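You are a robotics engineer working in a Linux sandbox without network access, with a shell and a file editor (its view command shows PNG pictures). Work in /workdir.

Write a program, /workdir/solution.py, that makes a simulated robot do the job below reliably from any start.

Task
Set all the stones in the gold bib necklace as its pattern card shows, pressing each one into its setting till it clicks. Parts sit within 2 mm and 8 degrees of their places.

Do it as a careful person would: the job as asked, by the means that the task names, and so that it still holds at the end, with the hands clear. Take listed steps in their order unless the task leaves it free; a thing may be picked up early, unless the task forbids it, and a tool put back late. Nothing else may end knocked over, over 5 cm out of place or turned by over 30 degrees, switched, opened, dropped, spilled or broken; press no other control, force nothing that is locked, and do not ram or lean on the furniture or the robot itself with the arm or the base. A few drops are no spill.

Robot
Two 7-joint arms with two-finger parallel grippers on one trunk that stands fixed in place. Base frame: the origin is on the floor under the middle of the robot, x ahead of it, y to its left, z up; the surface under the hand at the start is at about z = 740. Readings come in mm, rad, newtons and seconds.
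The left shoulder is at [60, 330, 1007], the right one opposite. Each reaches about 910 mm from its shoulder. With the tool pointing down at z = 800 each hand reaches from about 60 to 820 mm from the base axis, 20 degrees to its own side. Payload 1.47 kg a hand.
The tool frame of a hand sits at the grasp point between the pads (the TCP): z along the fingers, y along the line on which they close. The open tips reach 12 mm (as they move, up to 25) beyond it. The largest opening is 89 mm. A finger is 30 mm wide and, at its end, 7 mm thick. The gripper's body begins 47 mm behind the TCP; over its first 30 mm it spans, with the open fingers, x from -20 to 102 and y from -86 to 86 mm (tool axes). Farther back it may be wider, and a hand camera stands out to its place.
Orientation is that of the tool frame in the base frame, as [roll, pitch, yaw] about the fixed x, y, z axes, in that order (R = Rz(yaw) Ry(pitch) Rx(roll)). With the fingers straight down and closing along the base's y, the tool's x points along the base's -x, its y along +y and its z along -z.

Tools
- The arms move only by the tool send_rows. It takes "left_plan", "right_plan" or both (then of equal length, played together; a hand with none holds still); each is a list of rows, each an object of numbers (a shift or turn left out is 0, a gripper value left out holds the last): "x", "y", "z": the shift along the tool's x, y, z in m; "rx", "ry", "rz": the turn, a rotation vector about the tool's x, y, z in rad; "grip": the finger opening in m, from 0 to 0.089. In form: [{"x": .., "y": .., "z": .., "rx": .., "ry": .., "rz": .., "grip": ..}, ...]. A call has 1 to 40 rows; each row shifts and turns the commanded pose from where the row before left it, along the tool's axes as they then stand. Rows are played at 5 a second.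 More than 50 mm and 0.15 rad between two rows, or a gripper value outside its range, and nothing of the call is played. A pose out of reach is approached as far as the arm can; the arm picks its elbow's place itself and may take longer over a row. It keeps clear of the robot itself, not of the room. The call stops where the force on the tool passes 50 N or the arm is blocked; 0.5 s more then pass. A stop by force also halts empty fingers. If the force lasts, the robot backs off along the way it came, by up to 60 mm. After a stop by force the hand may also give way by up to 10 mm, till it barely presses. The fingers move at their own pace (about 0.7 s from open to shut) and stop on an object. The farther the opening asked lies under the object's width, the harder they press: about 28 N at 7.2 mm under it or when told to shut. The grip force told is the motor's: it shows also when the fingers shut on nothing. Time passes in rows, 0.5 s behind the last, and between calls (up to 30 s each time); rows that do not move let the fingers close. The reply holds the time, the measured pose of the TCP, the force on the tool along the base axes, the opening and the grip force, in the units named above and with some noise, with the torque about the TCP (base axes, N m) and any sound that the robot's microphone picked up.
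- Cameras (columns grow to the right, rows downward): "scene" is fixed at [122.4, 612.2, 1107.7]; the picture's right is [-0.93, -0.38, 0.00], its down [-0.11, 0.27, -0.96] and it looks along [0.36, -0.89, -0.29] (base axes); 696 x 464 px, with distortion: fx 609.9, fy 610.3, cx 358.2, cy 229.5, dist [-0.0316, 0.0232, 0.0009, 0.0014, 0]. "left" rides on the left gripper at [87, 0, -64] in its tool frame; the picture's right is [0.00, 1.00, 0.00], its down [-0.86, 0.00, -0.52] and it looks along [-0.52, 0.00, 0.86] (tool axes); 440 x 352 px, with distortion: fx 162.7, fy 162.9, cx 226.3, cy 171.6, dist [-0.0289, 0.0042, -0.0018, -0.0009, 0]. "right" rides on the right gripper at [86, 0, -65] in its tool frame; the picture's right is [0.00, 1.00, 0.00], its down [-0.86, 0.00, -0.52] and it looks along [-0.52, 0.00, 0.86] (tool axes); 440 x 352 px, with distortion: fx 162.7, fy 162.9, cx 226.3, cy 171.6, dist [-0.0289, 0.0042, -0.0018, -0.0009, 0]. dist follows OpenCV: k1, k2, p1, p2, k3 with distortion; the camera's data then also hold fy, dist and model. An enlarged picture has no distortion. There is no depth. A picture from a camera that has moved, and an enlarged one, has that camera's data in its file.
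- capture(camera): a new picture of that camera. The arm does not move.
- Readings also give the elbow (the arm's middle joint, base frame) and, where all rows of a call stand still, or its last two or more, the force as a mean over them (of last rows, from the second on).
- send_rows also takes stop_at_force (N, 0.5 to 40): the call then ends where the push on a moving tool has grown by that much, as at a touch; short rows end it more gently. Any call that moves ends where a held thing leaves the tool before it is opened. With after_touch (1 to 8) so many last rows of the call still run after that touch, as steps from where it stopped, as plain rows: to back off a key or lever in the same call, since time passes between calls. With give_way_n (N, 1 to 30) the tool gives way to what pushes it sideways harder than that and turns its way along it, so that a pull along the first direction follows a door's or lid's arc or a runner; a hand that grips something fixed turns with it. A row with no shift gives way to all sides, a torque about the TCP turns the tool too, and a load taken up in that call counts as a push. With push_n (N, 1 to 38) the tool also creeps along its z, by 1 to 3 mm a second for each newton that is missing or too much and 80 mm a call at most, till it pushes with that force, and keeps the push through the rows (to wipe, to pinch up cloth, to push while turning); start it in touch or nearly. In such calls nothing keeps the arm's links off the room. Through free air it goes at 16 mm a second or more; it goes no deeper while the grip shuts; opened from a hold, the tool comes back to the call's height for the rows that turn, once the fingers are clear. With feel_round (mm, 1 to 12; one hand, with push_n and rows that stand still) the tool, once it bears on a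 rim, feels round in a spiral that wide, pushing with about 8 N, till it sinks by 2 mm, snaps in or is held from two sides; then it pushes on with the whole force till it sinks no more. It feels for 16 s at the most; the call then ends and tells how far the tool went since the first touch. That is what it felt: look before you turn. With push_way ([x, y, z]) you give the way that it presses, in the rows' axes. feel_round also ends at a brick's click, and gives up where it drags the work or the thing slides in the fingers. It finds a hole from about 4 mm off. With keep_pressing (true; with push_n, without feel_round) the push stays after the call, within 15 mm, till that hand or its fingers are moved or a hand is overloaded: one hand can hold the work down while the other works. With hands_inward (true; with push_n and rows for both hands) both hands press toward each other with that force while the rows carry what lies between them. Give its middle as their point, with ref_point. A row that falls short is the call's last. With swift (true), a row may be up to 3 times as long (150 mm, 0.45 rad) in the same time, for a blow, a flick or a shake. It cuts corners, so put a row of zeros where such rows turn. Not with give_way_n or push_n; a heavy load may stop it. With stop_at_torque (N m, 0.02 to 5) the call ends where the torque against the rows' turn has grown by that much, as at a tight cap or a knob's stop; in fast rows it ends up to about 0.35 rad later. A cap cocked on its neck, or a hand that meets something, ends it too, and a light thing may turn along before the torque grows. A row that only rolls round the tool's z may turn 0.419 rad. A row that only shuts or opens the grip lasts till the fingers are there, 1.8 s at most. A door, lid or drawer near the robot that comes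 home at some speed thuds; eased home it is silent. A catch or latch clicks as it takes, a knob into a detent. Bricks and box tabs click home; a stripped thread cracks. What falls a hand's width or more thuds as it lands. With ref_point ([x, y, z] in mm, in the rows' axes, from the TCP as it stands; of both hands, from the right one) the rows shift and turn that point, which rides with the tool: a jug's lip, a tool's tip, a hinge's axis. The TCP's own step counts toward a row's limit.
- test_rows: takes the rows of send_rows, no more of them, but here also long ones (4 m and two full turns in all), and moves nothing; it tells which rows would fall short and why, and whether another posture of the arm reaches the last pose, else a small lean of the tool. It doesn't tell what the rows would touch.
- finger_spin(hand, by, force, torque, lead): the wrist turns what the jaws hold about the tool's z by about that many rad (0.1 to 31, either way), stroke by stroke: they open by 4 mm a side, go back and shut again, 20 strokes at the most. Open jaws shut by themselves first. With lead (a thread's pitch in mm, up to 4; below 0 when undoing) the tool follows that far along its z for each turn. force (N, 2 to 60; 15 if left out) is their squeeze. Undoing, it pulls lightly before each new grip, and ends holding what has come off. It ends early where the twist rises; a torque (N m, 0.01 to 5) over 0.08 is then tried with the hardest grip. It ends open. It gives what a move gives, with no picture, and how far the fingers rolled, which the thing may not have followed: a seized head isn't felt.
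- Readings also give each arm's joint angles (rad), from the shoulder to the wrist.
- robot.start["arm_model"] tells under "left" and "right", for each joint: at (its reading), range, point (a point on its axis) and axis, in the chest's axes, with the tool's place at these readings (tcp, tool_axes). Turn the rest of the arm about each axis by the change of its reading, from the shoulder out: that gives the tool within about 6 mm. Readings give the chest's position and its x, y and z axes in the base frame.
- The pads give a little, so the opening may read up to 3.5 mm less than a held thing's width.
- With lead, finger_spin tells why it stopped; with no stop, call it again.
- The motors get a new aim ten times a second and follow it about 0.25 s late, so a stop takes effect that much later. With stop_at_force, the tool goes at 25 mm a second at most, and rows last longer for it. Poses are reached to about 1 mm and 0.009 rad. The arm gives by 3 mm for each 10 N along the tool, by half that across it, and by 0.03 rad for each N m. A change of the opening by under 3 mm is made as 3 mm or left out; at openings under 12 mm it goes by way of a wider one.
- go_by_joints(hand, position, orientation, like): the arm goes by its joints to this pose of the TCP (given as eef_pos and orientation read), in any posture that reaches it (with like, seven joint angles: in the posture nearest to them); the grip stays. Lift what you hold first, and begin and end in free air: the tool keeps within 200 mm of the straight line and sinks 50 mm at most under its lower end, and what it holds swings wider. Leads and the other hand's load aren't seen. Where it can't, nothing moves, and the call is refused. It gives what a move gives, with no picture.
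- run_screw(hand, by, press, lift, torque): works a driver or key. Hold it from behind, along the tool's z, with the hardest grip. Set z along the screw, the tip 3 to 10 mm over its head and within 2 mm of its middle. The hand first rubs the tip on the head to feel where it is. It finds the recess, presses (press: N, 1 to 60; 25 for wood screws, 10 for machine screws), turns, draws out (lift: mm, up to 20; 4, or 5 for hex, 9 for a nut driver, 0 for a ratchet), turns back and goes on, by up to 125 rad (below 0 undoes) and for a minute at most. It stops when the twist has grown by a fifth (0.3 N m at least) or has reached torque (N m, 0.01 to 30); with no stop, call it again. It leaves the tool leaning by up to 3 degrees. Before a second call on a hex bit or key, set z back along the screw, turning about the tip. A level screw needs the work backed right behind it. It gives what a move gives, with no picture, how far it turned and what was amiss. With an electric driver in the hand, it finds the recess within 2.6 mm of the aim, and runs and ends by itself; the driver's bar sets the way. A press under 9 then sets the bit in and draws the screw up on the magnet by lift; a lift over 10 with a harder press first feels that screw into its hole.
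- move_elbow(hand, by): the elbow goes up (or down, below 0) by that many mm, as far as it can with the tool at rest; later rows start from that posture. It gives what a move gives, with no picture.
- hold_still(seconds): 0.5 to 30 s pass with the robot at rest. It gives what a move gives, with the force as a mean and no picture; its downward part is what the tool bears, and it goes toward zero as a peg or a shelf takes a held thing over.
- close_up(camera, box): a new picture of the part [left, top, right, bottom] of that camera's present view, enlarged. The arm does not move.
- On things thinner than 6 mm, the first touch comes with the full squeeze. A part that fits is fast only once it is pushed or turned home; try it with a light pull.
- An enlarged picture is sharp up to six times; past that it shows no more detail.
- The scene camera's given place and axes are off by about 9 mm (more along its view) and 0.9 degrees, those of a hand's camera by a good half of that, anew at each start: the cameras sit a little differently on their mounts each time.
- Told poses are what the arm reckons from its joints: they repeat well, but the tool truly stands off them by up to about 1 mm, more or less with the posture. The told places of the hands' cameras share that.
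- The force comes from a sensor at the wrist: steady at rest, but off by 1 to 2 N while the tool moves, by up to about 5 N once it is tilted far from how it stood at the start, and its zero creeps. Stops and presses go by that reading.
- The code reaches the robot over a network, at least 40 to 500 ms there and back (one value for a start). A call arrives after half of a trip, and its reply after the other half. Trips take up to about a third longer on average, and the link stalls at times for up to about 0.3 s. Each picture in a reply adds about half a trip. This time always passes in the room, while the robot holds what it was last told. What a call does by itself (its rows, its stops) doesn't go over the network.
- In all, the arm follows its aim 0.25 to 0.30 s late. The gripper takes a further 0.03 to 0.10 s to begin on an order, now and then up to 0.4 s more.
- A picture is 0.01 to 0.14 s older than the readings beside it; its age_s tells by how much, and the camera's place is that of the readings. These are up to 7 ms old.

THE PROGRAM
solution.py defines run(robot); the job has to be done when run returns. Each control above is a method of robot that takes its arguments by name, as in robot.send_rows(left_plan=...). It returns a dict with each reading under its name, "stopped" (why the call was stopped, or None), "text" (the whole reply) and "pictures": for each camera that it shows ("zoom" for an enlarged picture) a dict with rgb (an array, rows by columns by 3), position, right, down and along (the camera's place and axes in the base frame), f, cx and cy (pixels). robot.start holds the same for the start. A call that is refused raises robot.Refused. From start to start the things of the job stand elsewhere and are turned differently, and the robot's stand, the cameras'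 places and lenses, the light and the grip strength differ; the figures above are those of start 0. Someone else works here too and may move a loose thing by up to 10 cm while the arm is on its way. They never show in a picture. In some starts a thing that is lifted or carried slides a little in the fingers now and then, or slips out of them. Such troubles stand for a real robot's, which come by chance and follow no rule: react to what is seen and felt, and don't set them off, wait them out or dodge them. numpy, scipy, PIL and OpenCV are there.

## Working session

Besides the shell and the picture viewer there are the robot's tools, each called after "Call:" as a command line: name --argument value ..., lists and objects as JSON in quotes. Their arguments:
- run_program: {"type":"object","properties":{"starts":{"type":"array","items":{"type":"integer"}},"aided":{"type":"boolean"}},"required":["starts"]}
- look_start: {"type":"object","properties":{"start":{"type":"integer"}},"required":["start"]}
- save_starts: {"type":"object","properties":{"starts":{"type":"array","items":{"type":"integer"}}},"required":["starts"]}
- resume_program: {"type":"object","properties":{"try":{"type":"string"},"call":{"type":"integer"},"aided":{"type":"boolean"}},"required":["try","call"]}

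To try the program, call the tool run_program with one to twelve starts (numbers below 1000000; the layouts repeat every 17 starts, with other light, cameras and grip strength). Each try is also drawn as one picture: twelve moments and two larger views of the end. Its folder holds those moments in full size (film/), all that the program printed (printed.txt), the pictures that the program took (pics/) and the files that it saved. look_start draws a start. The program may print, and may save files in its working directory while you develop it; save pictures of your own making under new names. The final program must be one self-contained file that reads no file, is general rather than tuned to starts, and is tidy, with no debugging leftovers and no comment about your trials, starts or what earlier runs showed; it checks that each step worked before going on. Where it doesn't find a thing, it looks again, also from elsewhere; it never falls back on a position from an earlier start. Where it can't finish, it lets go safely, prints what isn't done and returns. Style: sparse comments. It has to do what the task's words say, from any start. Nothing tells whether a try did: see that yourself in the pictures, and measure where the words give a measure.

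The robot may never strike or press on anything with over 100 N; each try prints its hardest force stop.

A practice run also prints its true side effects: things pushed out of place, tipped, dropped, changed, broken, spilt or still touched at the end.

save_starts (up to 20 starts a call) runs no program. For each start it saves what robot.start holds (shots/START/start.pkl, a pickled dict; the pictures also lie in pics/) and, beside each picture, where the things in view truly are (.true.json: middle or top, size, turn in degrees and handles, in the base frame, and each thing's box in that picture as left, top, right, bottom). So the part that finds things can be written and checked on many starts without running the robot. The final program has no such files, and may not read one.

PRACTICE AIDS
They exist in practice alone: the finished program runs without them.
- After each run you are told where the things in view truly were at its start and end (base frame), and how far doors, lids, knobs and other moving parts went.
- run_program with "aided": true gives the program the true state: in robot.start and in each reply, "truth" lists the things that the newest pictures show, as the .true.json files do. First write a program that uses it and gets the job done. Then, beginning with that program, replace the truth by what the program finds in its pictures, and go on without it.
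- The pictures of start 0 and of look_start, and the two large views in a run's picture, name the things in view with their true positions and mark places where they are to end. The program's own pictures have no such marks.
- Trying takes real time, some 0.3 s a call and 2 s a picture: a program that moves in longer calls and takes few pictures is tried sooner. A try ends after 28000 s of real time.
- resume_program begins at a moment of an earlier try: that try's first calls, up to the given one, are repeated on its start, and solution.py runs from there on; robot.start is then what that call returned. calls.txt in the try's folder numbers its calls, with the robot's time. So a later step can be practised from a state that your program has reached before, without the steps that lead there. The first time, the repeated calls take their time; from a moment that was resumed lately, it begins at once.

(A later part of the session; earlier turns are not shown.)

```bash
cd /workdir/dev/src; cat a_base.py b_model.py c_arm.py
```

```text
"""Sets the stones of the bib necklace as its pattern card shows. Units: mm, rad, N."""
from dataclasses import dataclass

import cv2
import numpy as np
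from scipy import ndimage, optimize
from scipy.spatial.transform import Rotation

UP = np.array([0., 0., 1.])
TABLE = 740.
DEG = np.pi / 180


class Trouble(Exception):
    pass


def unit(v):
    return v / np.linalg.norm(v, axis=-1, keepdims=True)


def wrap(angle, period=2 * np.pi):
    return (angle + period / 2) % period - period / 2


def rotation(vector):
    return cv2.Rodrigues(np.asarray(vector, float))[0]


def spin(angle):
    return rotation(angle * UP)


def level(angle):
    return np.array([np.cos(angle), np.sin(angle), 0.])


def bearing(vector):
    return np.arctan2(vector[1], vector[0])


def at_height(points, z):
    points = np.asarray(points, float)[..., :2]
    return np.concatenate([points, np.full(points.shape[:-1] + (1,), z)], -1)


def attitude(heading, lean=0.):
    """Tool axes with the camera's side facing `heading` and raised by `lean`; the jaws close level."""
    return Rotation.from_euler('ZXY', [heading, np.pi, lean]).as_matrix()


# ---------------------------------------------------------------- the parts
# The bib's frame: origin in the middle of the neck opening, x away from the pendant, z on the plate.

STONE_HEIGHT = 11.45
STONE_MIDDLE = 5.1 * UP
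CROWN = ((0., 1.), (7.5, 1.), (10.1, 0.8), (STONE_HEIGHT, 0.52))
BEZEL = ((0., 1.92), (3.6, 1.92), (3.6, 1.05), (2.57, 0.35), (0.1, 0.35))
PLATE = 3.0
PLATE_LEVEL = TABLE + 23
RESTING = 1.8


def mirrored(half):
    half = np.array(half, float)
    return np.vstack([half, half[half[:, 1] > 0][::-1] * [1, -1]])


def ellipse(a, b, corners=16, phase=0.):
    angles = phase + np.arange(corners) * 2 * np.pi / corners
    return np.c_[a * np.cos(angles), b * np.sin(angles)]


def square(half, flat=0.7):
    return half * mirrored([(1, flat), (flat, 1), (-flat, 1), (-1, flat)])


def side_normals(outline):
    return unit(np.roll(outline, -1, 0) - outline)[:, ::-1] * [1, -1]


def grown(outline, by):
    normals = side_normals(outline)
    before = np.roll(normals, 1, 0)
    return outline + by * (normals + before) / (1 + (normals * before).sum(1, keepdims=True))


class Solid:
    """Points on the edges of a surface through a series of rings, each with the two faces that meet there."""

    def __init__(self, rings, closed):
        rings = np.array(rings)
        self.corners = rings.reshape(-1, 3)
        ahead = np.roll(rings, -1, 1)
        facets = unit(np.cross(ahead[:-1] - rings[:-1], rings[1:] - rings[:-1]))
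        lid = np.tile(UP, (1, rings.shape[1], 1))
        faces = np.concatenate([-lid, facets, lid] if closed else [facets[:1], facets, facets[-1:]])
        edges = [np.stack([rings, ahead, faces[:-1], faces[1:]], 2)]
        if closed:
            edges.append(np.stack([rings[:-1], rings[1:], facets, np.roll(facets, 1, 1)], 2))
        edges = np.concatenate(edges).reshape(-1, 4, 3)
        lengths = np.linalg.norm(edges[:, 1] - edges[:, 0], axis=1)
        counts = np.maximum(1, (lengths / 0.9).astype(int))
        shares = np.concatenate([(np.arange(n) + 1) / (n + 1) for n in counts])
        edges = edges.repeat(counts, 0)
        self.points = edges[:, 0] + shares[:, None] * (edges[:, 1] - edges[:, 0])
        self.tangents = unit(edges[:, 1] - edges[:, 0])
        self.faces = edges[:, 2:]


class Cut(Solid):
    """A stone's shape: its outline, how often it repeats in a turn, and the lines the jaws can hold it on."""

    def __init__(self, name, outline, repeats, holds, poor_holds=()):
        super().__init__([at_height(outline * scale, z) for z, scale in CROWN], closed=True)
        self.name, self.outline, self.period = name, outline, 2 * np.pi / repeats
        self.holds, self.sure = np.r_[holds, poor_holds] * DEG, len(holds)
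        self.setting = Solid([at_height(grown(outline, by), z) for z, by in BEZEL], closed=False)

    def upright(self, foot):
        return [Pose(foot, spin(yaw)) for yaw in np.arange(0, self.period - 0.01, 7.5 * DEG)]

    def tumbled(self, foot):
        """The poses of a stone that lies upside down, on its side or on the slope of its crown."""
        turns = [pose.rot @ rotation([0, np.pi, 0]) for pose in self.upright(foot)]
        sides = {round(bearing(normal) % self.period, 2) for normal, a, b in
                 zip(side_normals(self.outline), self.outline, np.roll(self.outline, -1, 0))
                 if abs((a + b) @ unit(b - a)) < np.linalg.norm(b - a) + 1}
        turns += [spin(yaw) @ rotation([0, tilt, 0]) @ spin(-side)
                  for side in sides for tilt in (90 * DEG, 120 * DEG) for yaw in np.arange(0, 360, 10) * DEG]
        return [Pose(foot - self.foot(Pose(np.zeros(3), turn)), turn) for turn in turns]

    def foot(self, pose):
        """The point under the stone's middle, as low as its lowest corner."""
        return at_height(pose(STONE_MIDDLE), pose(self.corners)[:, 2].min())


ANY_WAY = np.arange(0.5, 8) * 22.5
SMALL_ROUND = Cut('small round', ellipse(8, 8), 16, ANY_WAY)
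BIG_ROUND = Cut('big round', ellipse(9.5, 9.5), 16, ANY_WAY)
OVAL = Cut('oval', ellipse(11, 8), 2, [90], [0])
HEXAGON = Cut('hexagon', ellipse(11, 11, 6, np.pi / 6), 6, (0, 60, 120))
SMALL_SQUARE = Cut('small square', square(8), 4, (0, 90), (45, 135))
BIG_SQUARE = Cut('big square', square(10), 4, (0, 90), (45, 135))
TEARDROP = Cut('teardrop', mirrored([(14.1, 0), (8.6, 4.45), (2.35, 8.05), (-2.9, 10), (-7.1, 9.55), (-10.7, 7.45),
                                     (-13.15, 4.05), (-14.05, 0)]), 1, [90], [0])

# Cut, distance from the neck's middle and bearing. Those that the jaws can hold in fewest ways come first.
LAYOUT = ((HEXAGON, 82, 0), (BIG_SQUARE, 116, 0), (OVAL, 116, 19), (OVAL, 116, -19), (TEARDROP, 155, 0),
          (SMALL_SQUARE, 82, 46), (SMALL_SQUARE, 82, -46), (BIG_ROUND, 82, 23), (BIG_ROUND, 82, -23),
          (SMALL_ROUND, 116, 38), (SMALL_ROUND, 116, -38), (SMALL_ROUND, 82, 69), (SMALL_ROUND, 82, -69))
SEATS = [np.array([-r * np.cos(a * DEG), r * np.sin(a * DEG), 0.]) for _, r, a in LAYOUT]
BIB_EDGE = mirrored([(-9.24, 71.17), (-26.91, 92.67), (-48.41, 86.97), (-68.00, 83.41), (-96.37, 86.52),
                     (-112.98, 67.53), (-125.45, 47.39), (-139.03, 26.67), (-170.09, 14.46), (-176.3, 0)])
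NECK_EDGE = np.array([63.75 * level(a * DEG)[:2] - [0.65, 0] for a in range(260, 99, -5)])
BIB_OUTLINE = np.vstack([BIB_EDGE, NECK_EDGE])
BIB_MIDDLE = np.array([-85., 0., 0.])


@dataclass
class Pose:
    pos: np.ndarray
    rot: np.ndarray

    def __call__(self, points):
        return np.asarray(points) @ self.rot.T + self.pos

    def __matmul__(self, other):
        return Pose(self(other.pos), self.rot @ other.rot)

    def inverse(self):
        return Pose(-self.pos @ self.rot, self.rot.T)

    @property
    def yaw(self):
        return bearing(self.rot[:, 0])

    @property
    def tilt(self):
        return np.arccos(np.clip(self.rot[2, 2], -1, 1))


def standing(x, y, z, yaw):
    return Pose(np.array([x, y, z], float), spin(yaw))


# ---------------------------------------------------------------- the arm
# An aim is [x, y, z, heading, lean] of the right hand.

TIP = 25.
CAMERA_AT = np.array([86.2, 0., -65.])
SHOULDER = np.array([60., -330., 1007.])
HEADING_LIMIT = 112 * DEG


def tool_at(aim):
    return Pose(np.array(aim[:3]), attitude(*aim[3:]))


def raised(aim, by):
    return aim + [0, 0, by, 0, 0]


def turn_between(first, second):
    return Rotation.from_matrix(first.T @ second).as_rotvec()


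def route(aims, step=30., eased=True):
    """The aims of the rows that lead along straight legs from the first aim to the last."""
    rows = []
    for start, goal in zip(aims, aims[1:]):
        span = goal - start
        rolls_only = not span[:3].any() and not start[4] and not goal[4]
        count = max(np.linalg.norm(span[:3]) / step, np.hypot(*span[3:]) / (0.24 if rolls_only else 0.095))
        shares = np.linspace(0, 1, int(np.ceil(count)) + 1)[1:]
        rows += [start + span * (share ** 2 * (3 - 2 * share) if eased else share) for share in shares]
    return rows


class Linkage:
    """The arm's joints, to foresee where a move takes the elbow."""

    def __init__(self, start):
        model, chest = start['arm_model']['right'], np.array(start['chest position'])
        self.zero, self.limits = np.array(model['at']), np.array(model['range']).T
        self.points, self.axes = model['point'] + chest, unit(np.array(model['axis']))
        self.tool = Pose(model['tcp'] + chest, Rotation.from_matrix(np.transpose(model['tool_axes'])).as_matrix())
        self.limits[:, [0, 2]] = [[-1.35], [1.35]]
        self.elbow_limit = SHOULDER[1] - 5

    def place(self, joints):
        frame, points, axes = Pose(np.zeros(3), np.eye(3)), [], []
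        for point, axis, angle in zip(self.points, self.axes, joints - self.zero):
            points.append(frame(point))
            axes.append(frame.rot @ axis)
            turn = rotation(axis * angle)
            frame = frame @ Pose(point - turn @ point, turn)
        tool = frame @ self.tool
        return tool, np.hstack([np.cross(axes, tool.pos - points), axes]).T, points[3]

    def reach(self, joints, goal):
        for _ in range(2):
            tool, jacobian, _ = self.place(joints)
            change = np.linalg.pinv(jacobian) @ np.r_[goal.pos - tool.pos, tool.rot @ turn_between(tool.rot, goal.rot)]
            joints = joints + change / max(1., np.abs(change).max() / 0.4)
        return joints

    def ease(self, joints):
        """How far the elbow and the joints are from their limits, in mm or the like."""
        _, side, height = self.place(joints)[2]
        travel = np.minimum(joints - self.limits[0], self.limits[1] - joints).min()
        return min(side - self.elbow_limit, -130 - side, height - 1030, 100 * travel - 5)

    def outlook(self, joints, rows):
        """How many of the rows can be played at ease, and the least ease on the way."""
        least = self.ease(joints)
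        floor = min(0, least - 3)
        for count in range(0, len(rows), 2):
            joints = self.reach(joints, tool_at(rows[min(count + 1, len(rows) - 1)]))
            least = min(least, self.ease(joints))
            if least < floor:
                return count, least
        return len(rows), least

    def swings(self, joints):
        """Runs of postures that swing the elbow round with the tool at rest."""
        tool, jacobian, _ = self.place(joints)
        for sign in (1, -1):
            way, postures = sign * np.linalg.svd(jacobian)[2][-1], [joints]
            for _ in range(12):
                idle = np.linalg.svd(self.place(postures[-1])[1])[2][-1]
                way = idle * np.sign(idle @ way)
                postures.append(self.reach(postures[-1] + 0.2 * way, tool))
                if self.ease(postures[-1]) < min(self.ease(joints), 0) - 8:
                    break
                yield postures[:0:-3][::-1]

    def prepare(self, joints, rows):
        """The swing to make first, and how many of the rows to play before looking ahead again."""
        count, least = self.outlook(joints, rows)
        if count == len(rows) and least > -10:
            return [], count
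        best, swing = max(((self.outlook(run[-1], rows), run) for run in self.swings(joints)),
                          key=lambda option: option[0], default=((0, 0), []))
        if best > (count, least) and (best[0] == len(rows) or count == 0):
            return swing, max(best[0], 4)
        return [], max(count, 4)


class Arm:
    def __init__(self, robot):
        self.robot = robot
        self.linkage = Linkage(robot.start)
        self.clicked = self.pressing = False
        self.read(robot.start)
        self.adopt_reading()

    def read(self, reply):
        self.pos = np.array(reply['right_eef_pos'], float)
        self.rot = Rotation.from_euler('xyz', reply['right_orientation']).as_matrix()
        self.force = np.array(reply.get('right_mean force', reply['right_contact_force']), float)
        self.width = reply['right_gripper_width']
        self.holding = self.width > 9 and reply['right_gripper_force'] > 8
        self.joints = np.array(reply['right_joint angles'])
        self.clicked |= any(sound in str(reply.get('heard')) for sound in ('snap', 'click'))

    def adopt_reading(self):
        heading = np.arctan2(self.rot[0, 1], -self.rot[1, 1])
        heading = wrap(heading + self.joints[6]) - self.joints[6]
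        self.aim = np.r_[self.pos, heading, np.arctan2(self.rot[2, 0], -self.rot[2, 2])]
        self.aim_rot = self.rot

    def play(self, aims, grip=None, feel=None):
        """Sends one row for each aim. Returns False if the arm was stopped or fell short.

        Rows are steps from a commanded pose that isn't told, so its estimate is drawn toward the readings.
        """
        rows, start = [], self.aim
        if abs(aims[0][3] - start[3]) > 0.14:  # so fast a roll needs a row to itself
            aims = [np.r_[aims[0][:3], start[3:]]] + aims
        for aim in aims:
            rot = attitude(*aim[3:])
            change = np.r_[self.aim_rot.T @ (aim - self.aim)[:3] / 1000, turn_between(self.aim_rot, rot)]
            rows.append(dict(zip(('x', 'y', 'z', 'rx', 'ry', 'rz'), change.round(7).tolist())))
            if grip is not None:
                rows[-1]['grip'] = float(np.clip(grip, 0, 88)) / 1000
            self.aim, self.aim_rot = aim, rot
        options = {'stop_at_force': feel} if feel else {}
        for first in range(0, len(rows), 40):
            reply = self.robot.send_rows(right_plan=rows[first:first + 40], **options)
            self.read(reply)
            if reply['stopped']:
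                break
        span, miss = self.aim - start, self.pos - self.aim[:3]
        astray = np.linalg.norm(miss) > 5 or np.linalg.norm(turn_between(self.rot, self.aim_rot)) > 0.05
        if reply['stopped'] and "row's line" in reply['stopped'] and np.abs(span[3:]).max() < 0.02:
            way = unit(span[:3])
            self.aim = np.r_[start[:3] + way * (way @ (self.pos - start[:3])), self.aim[3:]]
            return False
        if reply['stopped'] or (astray and not self.pressing):
            self.adopt_reading()
            return False
        if np.linalg.norm(span[:3]) > 3.5 and not self.pressing:
            self.aim = self.aim + np.r_[miss / 2, 0, 0]
        return True

    def move(self, goal, grip=None, step=30., feel=None, rest=0):
        return self.play(route([self.aim, goal], step, not feel) + [goal] * rest or [goal], grip, feel)

    def go(self, *aims, grip=None):
        """Goes through free air along the aims, with the elbow kept in."""
        rows = route([self.aim, *aims]) + [aims[-1]]
        while rows:
            swing, count = self.linkage.prepare(self.joints, rows)
            for posture in swing:
                try:
                    self.read(self.robot.go_by_joints(
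                        hand='right', position=self.aim[:3].tolist(), like=posture.tolist(),
                        orientation=Rotation.from_matrix(self.aim_rot).as_euler('xyz').tolist()))
                except self.robot.Refused:
                    break
            if not self.play(rows[:count], grip):
                return False
            rows = rows[count:]
        return True

    def shift(self, by, **options):
        return self.move(self.aim + np.r_[by, 0, 0], **options)

    def grip(self, width):
        return self.move(self.aim, width, rest=1)

    def touch(self, goal):
        """Sinks slowly toward an aim till it meets something."""
        self.move(goal, step=1., feel=3.)
```

```bash
cd /workdir/dev/src; cat d_view.py e_bib.py f_card.py g_stones.py h_plan.py
```

```text
# ---------------------------------------------------------------- the hand camera

class View:
    """A picture with its camera. `mount` is the camera's shift and turn against its told place."""

    def __init__(self, picture, told, mount):
        self.rgb, self.told = picture.get('rgb'), told
        self.focus = np.array([picture['f'], picture.get('fy', picture['f'])])
        self.centre = np.array([picture['cx'], picture['cy']])
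        self.dist = picture.get('dist')
        self.remount(mount)

    def remount(self, mount):
        self.pose = self.told @ Pose(mount[:3], rotation(mount[3:]))

    def project(self, points):
        seen = (points - self.pose.pos) @ self.pose.rot
        flat = seen[..., :2] / np.maximum(seen[..., 2:], 1.)
        if self.dist is not None:
            k1, k2, p1, p2, _ = self.dist
            x, y = flat[..., 0], flat[..., 1]
            r = np.minimum(x * x + y * y, 9.)
            gain = 1 + r * (k1 + r * k2)
            flat = np.stack([x * gain + 2 * p1 * x * y + p2 * (r + 2 * x * x),
                             y * gain + 2 * p2 * x * y + p1 * (r + 2 * y * y)], -1)
        return self.centre + self.focus * flat

    def ground(self, pixels, z):
        """Where the rays of an enlarged picture meet the height z."""
        rays = at_height((pixels - self.centre) / self.focus, 1.) @ self.pose.rot.T
        return self.pose.pos + rays * (z - self.pose.pos[2]) / np.minimum(rays[..., 2:], -1e-3)

    def shows(self, pixels):
        return ((pixels > 2) & (pixels < np.array(self.rgb.shape[1::-1]) - 3)).all(-1)

    def mask(self, *bodies):
        """The pixels that these convex bodies cover."""
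        mask = np.zeros(self.rgb.shape[:2], np.uint8)
        for corners in bodies:
            pixels = np.clip(self.project(corners), -9999, 9999).round().astype(np.int32)
            cv2.fillConvexPoly(mask, cv2.convexHull(pixels), 1)
        return mask


def sample(image, pixels):
    """Bilinear values at a line or grid of pixels."""
    grid = np.atleast_2d(pixels).astype(np.float32).reshape(len(pixels), -1, 2)
    values = cv2.remap(image, grid, None, cv2.INTER_LINEAR)
    return values.reshape(pixels.shape[:-1] + image.shape[2:])


def box(x, y, z):
    return np.array([(a, b, c) for a in x for b in y for c in z], float)


def told_pose(picture):
    axes = np.array([picture['right'], picture['down'], picture['along']], float).T
    return Pose(np.array(picture['position'], float), Rotation.from_matrix(axes).as_matrix())


class Eye:
    def __init__(self, robot, arm):
        self.robot, self.arm = robot, arm
        self.lens = robot.start['pictures']['right']
        self.on_tool = Pose(CAMERA_AT, arm.rot.T @ told_pose(self.lens).rot)
        self.mount = np.zeros(6)
        self.offset = np.zeros(3)

    def look(self, points=None):
        """A picture, enlarged to frame the points if there are any."""
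        tool = Pose(self.arm.pos, self.arm.rot)
        if points is None:
            picture = self.robot.capture(camera='right')['pictures']['right']
        else:
            pixels = View(self.lens, tool @ self.on_tool, self.mount).project(points)
            size = np.array(self.lens['rgb'].shape[1::-1])
            low, high = np.clip([pixels.min(0), pixels.max(0)], 0, size)
            half = size / 2 * np.clip(((high - low) / size).max(), 0.17, 0.9)
            middle = np.clip((low + high) / 2, half, size - half)
            frame = np.r_[middle - half, middle + half].round().astype(int).tolist()
            picture = self.robot.close_up(camera='right', box=frame)['pictures']['zoom']
        told = told_pose(picture)
        told.pos -= self.offset
        view = View(picture, told, self.mount)
        view.tool, view.reading = told @ self.on_tool.inverse(), tool.pos
        view.free = 1 - view.mask(*(view.tool(part) for part in finger_shapes(self.arm.width)))
        return view

    def register(self, views):
        """Makes the camera's told places agree with the readings of the tool."""
        axes = np.vstack([np.c_[view.tool.rot, np.eye(3)] for view in views])
        gaps = np.concatenate([view.tool.pos - view.reading for view in views])
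        own, common = np.linalg.lstsq(axes, gaps, rcond=0.02)[0].reshape(2, 3)
        self.on_tool.pos = self.on_tool.pos + own
        self.offset = self.offset + common
        for view in views:
            view.told.pos -= common


def finger_shapes(opening):
    """Bodies that hold the fingers and their links, in the tool's frame, with a little to spare."""
    inner, shapes = opening / 2 - 1, []
    for side in (1, -1):
        shapes.append(box((-16, 16), side * np.array([inner, inner + 9]), (-25, TIP + 1)))
        shapes.append(box((-16, 16), side * np.array([inner, inner + 17]), (-25, 13)))
        shapes.append(np.vstack([box((-16, 16), side * np.array([inner, inner + 20]), [-12]),
                                 box((-8, 8), side * np.array([0, 56 + opening / 3]), [-45])]))
    return shapes + [box((-25, 25), (-55, 55), (-60, -45))]


# ---------------------------------------------------------------- finding the bib

def edge_samples(corners, keep_off):
    points, normals = [], []
    for a, b in zip(corners[:-1], corners[1:]):
        way = unit(b - a)
        steps = np.arange(keep_off, np.linalg.norm(b - a) - keep_off, 1.)
        points.append(a + steps[:, None] * way)
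        normals.append(np.tile([way[1], -way[0]], (len(steps), 1)))
    return at_height(np.vstack(points), 0.), at_height(np.vstack(normals), 0.)


EDGE_POINTS, EDGE_NORMALS = (np.vstack(part) for part in zip(edge_samples(BIB_EDGE[1:-1], 2.),
                                                             edge_samples(NECK_EDGE[1:-1], 0.3)))
EDGE_GLOW = 0.28  # pixels by which a bright edge seems to stand out


def spot_bib(view, cell=3.):
    """Matches the bright bib on its dark board anywhere in a picture. Gives the match and the pose."""
    corner = view.pose.pos[:2] - 150 * cell
    grid = at_height(corner + cell * np.moveaxis(np.mgrid[:300, :300], 0, -1), PLATE_LEVEL)
    pixels = view.project(grid)
    plan = np.sqrt(sample(view.rgb, pixels)[..., 0].astype(np.float32))
    plan[sample(view.free, pixels) == 0] = plan.mean()
    plan += np.indices(plan.shape).sum(0) % 2 * 0.5
    best = (-1., None)
    for yaw in np.arange(-180, 180, 4) * DEG:
        outline = (at_height(BIB_OUTLINE, 0.) - BIB_MIDDLE) @ spin(yaw).T / cell + 45
        shape = np.zeros((91, 91), np.uint8)
        cv2.fillPoly(shape, [(16 * outline[:, 1::-1]).round().astype(np.int32)], 1, shift=4)
        near = cv2.dilate(shape, cv2.getStructuringElement(cv2.MORPH_ELLIPSE, (13, 13)))
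        match = cv2.matchTemplate(plan, shape.astype(np.float32), cv2.TM_CCOEFF_NORMED, mask=near.astype(np.float32))
        row, column = np.unravel_index(match.argmax(), match.shape)
        if match.max() > best[0]:
            best = (match.max(), Pose(grid[row + 45, column + 45] - spin(yaw) @ BIB_MIDDLE, spin(yaw)))
    return best


def find_bib_edge(view, bib, reach):
    """Pixels of the bib's edge where it faces away from the camera, with the index of their model points."""
    points, normals = bib(EDGE_POINTS), EDGE_NORMALS @ bib.rot.T
    pixels = view.project(points)
    along = unit(view.project(points + np.cross(UP, normals)) - pixels)
    outward = view.project(points + normals) - pixels
    outward -= along * (outward * along).sum(1, keepdims=True)
    limit = np.clip(reach * np.linalg.norm(outward, axis=1), 2., 25.)
    steps = np.arange(-29, 29.1, 0.25)
    lines = pixels[:, None] + steps[:, None] * unit(outward)[:, None]
    red = sample(cv2.GaussianBlur(view.rgb[..., 0].astype(np.float32), (0, 0), 0.5), lines)
    inside, outside = red[:, :-24], red[:, 24:]
    drop = (red[:, 8:-16] - red[:, 16:-8]) / (inside + outside + 40)
    drop[np.abs(steps[12:-12]) > limit[:, None]] = 0
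    rows, peak = np.arange(len(points)), drop.argmax(1)
    inside, outside = inside[rows, peak], outside[rows, peak]
    window = red[rows[:, None], peak[:, None] + np.arange(25)]
    share = np.clip((window - outside[:, None]) / np.maximum(inside - outside, 1)[:, None], 0, 1)
    found = pixels + (steps[peak] + 0.25 * (share.sum(1) - 0.5))[:, None] * unit(outward)
    good = (((points - view.pose.pos) * normals).sum(1) > 0) & (inside > 1.35 * outside + 12)
    good &= view.shows(lines[rows, peak]) & view.shows(lines[rows, peak + 24])
    good &= sample(cv2.erode(view.free, np.ones((7, 7), np.uint8)), found) > 0
    return rows[good], found[good]


def edge_misses(view, bib, index, pixels):
    points = bib(EDGE_POINTS[index])
    seen = view.project(points)
    along = unit(view.project(points + 0.1 * np.cross(UP, EDGE_NORMALS[index] @ bib.rot.T)) - seen)
    return ((pixels - seen) * along[:, ::-1] * [-1, 1]).sum(1) - EDGE_GLOW


def fit_bib(views, bib, mount, reaches, calibrate=False):
    """Fits the bib's place, and with `calibrate` the camera's mount, to the bib's edge in the views.

    Gives both, and the number of edge points that agree in the poorest view.
    """
    def apply(values):
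        for view in views:
            view.remount(mount + values[3:9] * [1, 1, 1, 0.01, 0.01, 0.01])
        return [standing(*(bib.pos + np.r_[values[:2], 0] + sway), bib.yaw + values[2] / 100)
                for sway in values[9:].reshape(-1, 3)]

    def misses(values):
        return [edge_misses(view, pose, *edge) for view, pose, edge in zip(views, apply(values), edges)]

    def cost(values):
        miss = np.concatenate(misses(values)) / (reach / 2)
        priors = np.r_[0.1, 0.1, 0.1, np.repeat([0.1, 0.5] if calibrate else [1e3, 1e3], 3),
                       np.full(3 * len(views), 3. if reach < 2 else 100.)]
        return np.r_[np.sign(miss) * np.sqrt(np.log1p(miss ** 2)) * reach / 2, priors * values]

    values = np.zeros(9 + 3 * len(views))
    for reach in reaches:
        edges = [find_bib_edge(view, pose, reach) for view, pose in zip(views, apply(values))]
        values = optimize.least_squares(cost, values, max_nfev=15).x
    agreeing = min((np.abs(miss) < 0.7).sum() for miss in misses(values))
    fitted = standing(*(bib.pos + np.r_[values[:2], 0]), bib.yaw + values[2] / 100)
    return fitted, mount + values[3:9] * [1, 1, 1, 0.01, 0.01, 0.01], agreeing

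# ---------------------------------------------------------------- reading the card

def tint(rgb, white):
    """A colour without its brightness and without the cast of the light."""
    rgb = (np.asarray(rgb, float) + 4) / white
    return rgb / rgb.max(-1, keepdims=True)


def whitening(mask):
    """The affine map that takes a round unit blob to the mask's mean and spread."""
    points = np.argwhere(mask)[:, ::-1]
    values, axes = np.linalg.eigh(np.cov(points.T))
    return np.vstack([np.c_[axes * np.sqrt(values) @ axes.T, points.mean(0)], [0, 0, 1]])


def read_card(rgb):
    """Finds the drawn bib in an upright picture. Gives the paper's colour and the tint at each seat, or None."""
    def drawn(points):
        return np.array([120., 20.]) - np.asarray(points, float)[:, 1::-1]

    shape = np.zeros((220, 240), np.float32)
    cv2.fillPoly(shape, [drawn(BIB_OUTLINE).round().astype(np.int32)], 1)
    pierced = shape.copy()
    for (cut, *_), seat in zip(LAYOUT, SEATS):
        cv2.fillPoly(pierced, [drawn(cut.outline + seat[:2]).round().astype(np.int32)], 0)
    red, green, blue = np.moveaxis(cv2.GaussianBlur(rgb, (0, 0), 0.8).astype(float) + 1, 2, 0)
    best, best_warp = 0.85, None
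    for limit in (0.5, 0.58, 0.66, 0.74):
        yellow = (blue < limit * green) & (green > 0.78 * red) & (green < 1.08 * red)
        labels, _ = ndimage.label(ndimage.binary_fill_holes(ndimage.binary_closing(yellow, iterations=4)))
        for label in np.flatnonzero(np.bincount(labels.ravel())[1:] > 1500) + 1:
            blob = labels == label
            warp = (whitening(blob) @ np.linalg.inv(whitening(shape))).astype(np.float32)
            try:
                for model, seen, blur in ((shape, blob, 31), (pierced, yellow, 31), (pierced, yellow, 9)):
                    match, warp = cv2.findTransformECC(model, seen.astype(np.float32), warp, cv2.MOTION_HOMOGRAPHY,
                                                       (3, 40, 1e-5), None, blur)
            except cv2.error:
                continue
            ends = cv2.perspectiveTransform(drawn(BIB_EDGE)[None], warp)[0]
            if match > best and (ends > -3).all() and (ends < np.array(rgb.shape[1::-1]) + 3).all():
                best, best_warp = match, warp
    if best_warp is None:
        return None
    flat = cv2.warpPerspective(rgb, best_warp, shape.shape[::-1], flags=cv2.INTER_LINEAR | cv2.WARP_INVERSE_MAP)
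    spots = drawn(np.vstack([[-35, 0, 0], SEATS])).round().astype(int)
    paper, *colours = (np.median(flat[y - 3:y + 4, x - 3:x + 4], (0, 1)) for x, y in spots)
    if paper.min() < 90:
        return None
    return paper / paper.max(), tint(colours, paper)


# ---------------------------------------------------------------- seeing stones

class Edges:
    """The edges in a picture, to which a stone's facets can be fitted."""

    def __init__(self, view):
        self.view = view
        image = cv2.GaussianBlur(np.log(view.rgb.astype(np.float32) + 12), (0, 0), 0.9)
        dx, dy = (cv2.Sobel(image, cv2.CV_32F, *order) / 8 for order in ((1, 0), (0, 1)))
        size = np.sqrt((dx * dx + dy * dy).sum(2)) + 1e-6
        strength = size / (size + 0.03) * size / cv2.dilate(size, np.ones((5, 5), np.uint8)) * view.free
        self.field = np.dstack([(dy * dy - dx * dx).sum(2), -2 * (dx * dy).sum(2)]) * (strength / size ** 2)[..., None]

    def blurred(self, sigma):
        return cv2.GaussianBlur(self.field, (0, 0), sigma)

    def scale(self, pos):
        return self.view.focus[0] / max((pos - self.view.pose.pos) @ self.view.pose.rot[:, 2], 30.)

    def wire(self, solid, pose):
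        """The visible points of a solid's edges, each with its weighted, doubled direction in the picture."""
        sight = unit(pose.inverse()(self.view.pose.pos) - solid.points)
        facing = (solid.faces * sight[:, None]).sum(2)
        seen = facing.max(1) > 0.02
        points = solid.points[seen]
        pixels = self.view.project(pose(points))
        run = (self.view.project(pose(points + 0.1 * solid.tangents[seen])) - pixels) @ [1, 1j]
        weight = np.abs(run) * np.where(facing[seen].min(1) < 0.02, 2., 1.)
        weight *= 0.3 + 0.7 * sample(self.view.free, pixels)
        way = (run / (np.abs(run) + 1e-9)) ** 2 * weight / weight.sum()
        return points, np.c_[way.real, way.imag]

    def score(self, solid, pose):
        points, way = self.wire(solid, pose)
        return (sample(self.field, self.view.project(pose(points))) * way).sum()

    def slide(self, solid, poses, reach):
        """Slides each pose about on its own height. Gives them where they match best, the best first."""
        shrink = min(1., 2. / self.scale(poses[0].pos))
        field = cv2.resize(self.blurred(0.9 / shrink), None, fx=shrink, fy=shrink, interpolation=cv2.INTER_AREA)
        span = int(reach * self.scale(poses[0].pos) * shrink) + 1
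        pad = span + 60
        field = np.pad(field, ((pad, pad), (pad, pad), (0, 0)))
        found = []
        for pose in poses:
            points, way = self.wire(solid, pose)
            cells = ((self.view.project(pose(points)) + 0.5) * shrink + pad).astype(int)[:, ::-1]
            low, high = cells.min(0), cells.max(0) + 1
            if (low < span).any() or (high + span > field.shape[:2]).any():
                continue
            shape = np.zeros((*(high - low), 2), np.float32)
            np.add.at(shape, tuple((cells - low).T), way)
            match = cv2.matchTemplate(field[low[0] - span:high[0] + span, low[1] - span:high[1] + span],
                                      shape, cv2.TM_CCORR)
            shift = (np.array(cv2.minMaxLoc(match)[3]) - span) / shrink
            middle = pose(STONE_MIDDLE)
            moved = self.view.ground(self.view.project(middle) + shift, middle[2])
            found.append((match.max(), Pose(pose.pos + moved - middle, pose.rot)))
        return [pose for _, pose in sorted(found, key=lambda item: -item[0])]

    def refine(self, solid, pose, free):
        """Fits the pose in x, y, r (yaw), d (distance from the camera) and a, b (tilt). Gives score and pose."""
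        moves = dict(zip('xyzabr', np.diag([1, 1, 1, 0.1, 0.1, 0.1])))
        moves['d'] = np.r_[4 * unit(pose(STONE_MIDDLE) - self.view.pose.pos), 0, 0, 0]
        basis = np.array([moves[name] for name in free])
        for blur in (0.35, 0.12):
            field = self.blurred(max(0.6, blur * self.scale(pose.pos)))
            points, way = self.wire(solid, pose)

            def moved(values):
                change = values @ basis
                rot = rotation(change[3:]) @ pose.rot
                return Pose(pose(STONE_MIDDLE) + change[:3] - rot @ STONE_MIDDLE, rot)

            def misfit(values):
                return -(sample(field, self.view.project(moved(values)(points))) * way).sum()

            simplex = np.vstack([np.zeros(len(free)), 1.5 * blur * np.eye(len(free))])
            pose = moved(optimize.minimize(misfit, simplex[0], method='Nelder-Mead', options=dict(
                initial_simplex=simplex, xatol=0.1 * blur, fatol=1e-3, maxfev=400)).x)
        return self.score(solid, pose), pose

    def find(self, solid, poses, reach, free='xyr'):
        """The best fit that any of the poses leads to, with its score."""
        fits = [self.refine(solid, pose, free) for pose in self.slide(solid, poses, reach)[:3]]
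        return max(fits, key=lambda fit: fit[0], default=(0., poses[0]))

    def find_stone(self, cut, foot, reach):
        """A stone is taken to stand upright unless it fits clearly better askew or tumbled."""
        score, pose = self.find(cut, cut.upright(foot), reach)
        if score < 0.4:
            for poses in (cut.upright(foot), cut.tumbled(foot)):
                other_score, other = self.find(cut, poses, reach, 'xyrab')
                if other_score > score + 0.05 and other.tilt > 3 * DEG:
                    score, pose = other_score, other
        return score, pose


def blobs(view, z):
    """Pixels of stone-sized patches that differ from what lies all round them."""
    scale = view.focus[0] / (view.pose.pos[2] - z)
    image = np.log(cv2.GaussianBlur(view.rgb.astype(np.float32), (0, 0), 2.2 * scale) + 12)
    contrasts = []
    for angle in np.arange(12) * np.pi / 6:
        shift = np.c_[np.eye(2), 18 * scale * level(angle)[:2]]
        beside = cv2.warpAffine(image, shift, image.shape[1::-1], borderMode=cv2.BORDER_REPLICATE)
        brighter = (image - beside).mean(2)
        contrasts.append(np.linalg.norm(image - beside - brighter[..., None], axis=2) + 0.8 * np.maximum(brighter, 0))
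    contrast = cv2.GaussianBlur(np.sort(contrasts, 0)[1], (0, 0), 2.5 * scale) * view.free
    peaks = (contrast == ndimage.maximum_filter(contrast, int(24 * scale))) & (contrast > 0.11)
    return np.argwhere(peaks)[:, ::-1].astype(float)


def colour_of(view, cut, pose):
    inside = view.mask(pose(0.8 * cut.corners + UP)) & view.free
    pixels = view.rgb[inside > 0].astype(float)
    if not len(pixels):
        return np.ones(3)
    return np.median(pixels / (pixels.sum(1, keepdims=True) + 1), 0) * np.median(pixels.sum(1))


# ---------------------------------------------------------------- choosing grasps

CRUISE = TABLE + 73
LEANS = np.array([0, -10, 10, -15, 15, -20, 20, -25, 25, -30]) * DEG


@dataclass(eq=False)
class Stone:
    cut: Cut
    pose: Pose
    colour: np.ndarray
    score: float
    checked: bool = False

    @property
    def foot(self):
        return self.cut.foot(self.pose)

    @property
    def upright(self):
        return self.pose.tilt < 3 * DEG

    @property
    def tumbled(self):
        return self.pose.tilt > 45 * DEG

    def holds(self):
        """Bearings of the lines on which the jaws can close on it, each with how much it is disliked."""
        if self.tumbled and self.pose.tilt < 150 * DEG:
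            return [(bearing(self.pose.rot[:, 2]) + np.pi / 2, 0.)]
        return [(bearing(self.pose.rot @ level(hold)), 4. * (rank >= self.cut.sure))
                for rank, hold in enumerate(self.cut.holds)]


@dataclass
class Grasp:
    aim: np.ndarray
    width: float
    final: bool = False  # the stone can go to its seat without being put down
    rolls: bool = False  # leaning the hand back turns the stone's crown up

    def above(self):
        return np.r_[self.aim[:2], max(CRUISE, self.aim[2] + 15), self.aim[3:]]


def hand_corners(opening):
    knuckle = 56 + 0.34 * opening
    return np.vstack([box((-16, 16), (-knuckle, knuckle), [-48]), box((-38, 38), (-52, 52), (-60, -150)),
                      box([-57], (-30, 30), (-78, -122)), box((75, 111), (-21, 21), (-60, -100)),
                      at_height(ellipse(53, 53, 8), -170.)])


class Room:
    """Where the hand may be: over the ground that the stones lie on, short of the card and within reach."""

    def __init__(self, bib, stones):
        self.bib = bib
        sides = sorted([stone.foot[1] for stone in stones] + 2 * [bib.pos[1] - 150, bib.pos[1] + 150])
        self.right, self.left = sides[1] - 40, sides[-2] + 40

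    def spare(self, aim, opening):
        tool = tool_at(aim)
        corners = tool(hand_corners(opening))
        x, y, z = corners.T
        wrist = tool(-247 * UP)
        stretch = wrist - SHOULDER
        stretch -= 76 * unit(stretch - tool.rot[:, 2] * (stretch @ tool.rot[:, 2]))
        stretch = np.linalg.norm(stretch)
        return min(min(y.min(), tool(-205 * UP)[1] - 110) - min(self.right, aim[1] - 25),
                   max(self.left, aim[1] + 25) - y[z < TABLE + 140].max(initial=-np.inf),
                   (80 + 0.6 * (z - TABLE) - self.bib.inverse()(corners)[:, 0]).min(),
                   2 * (z.min() - TABLE - 40), 642 - stretch, stretch - 165)


def finger_gap(pos, heading, opening, outlines):
    """The gap between the fingertips round `pos` and the nearest of the outlines' points."""
    if not len(outlines):
        return np.inf
    local = np.abs((outlines - pos) @ spin(heading))
    return np.maximum(local[:, 0] - 16, local[:, 1] - opening / 2 - 7.5).min()


def outlines_of(placed):
    return np.vstack([np.zeros((0, 3))] + [pose(cut.points) for cut, pose in placed])


def grasps(stone, leans):
    """Each way to hold a stone with the fingertips just clear of the ground, and how much it is disliked."""
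    for line, cost in stone.holds():
        width = np.ptp(stone.pose(stone.cut.corners) @ level(line))
        for heading in wrap(line + np.array([1, -1]) * np.pi / 2):
            if abs(heading) > HEADING_LIMIT:
                continue
            rolls = stone.tumbled and stone.pose.rot[:, 2] @ level(heading) > -0.4
            for lean in leans:
                rise = 1.3 + 7 * np.sin(abs(lean)) if lean else 3.
                pos = stone.foot + rise * UP - attitude(heading, lean) @ [-8 * np.sign(lean), 0, TIP]
                yield Grasp(np.r_[pos, heading, lean], width, rolls=rolls), cost


def choose_grasp(stone, others, room, now, seat, neighbours, failed):
    """The best grasp for a stone. Those like the aims in `failed` are avoided."""
    around, beside = outlines_of(others), outlines_of(neighbours)
    on_board = stone.foot[2] > TABLE + 15
    options = []
    for grasp, cost in grasps(stone, [0.] if on_board and not stone.tumbled else LEANS):
        heading, lean = grasp.aim[3:]
        cost += 25 * max(0, stone.pose.tilt + lean - 1.2) - 50 if grasp.rolls else 25 * abs(lean)
        cost += abs(heading - now[3]) + 2 * max(0, -room.spare(grasp.aim, grasp.width + 8))
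        cost += 6 * max(0, 2 - finger_gap(stone.foot, heading, grasp.width + 8, around))
        cost += sum(15 * np.cos(heading - aim[3]) ** 4 for aim in failed if np.linalg.norm(aim - grasp.aim) < 40)
        heading += wrap(seat.yaw - stone.pose.yaw, stone.cut.period)
        direct = 3 * abs(heading) + 6 * max(0, 2.5 - finger_gap(seat.pos, heading, grasp.width + 4, beside))
        detour = 100 + 10 * abs(heading) if on_board and stone.upright else 6
        grasp.final = not lean and stone.upright and abs(heading) < HEADING_LIMIT and direct < detour
        options.append((cost + (direct if grasp.final else detour), grasp))
    return min(options, key=lambda option: option[0])[1]
```

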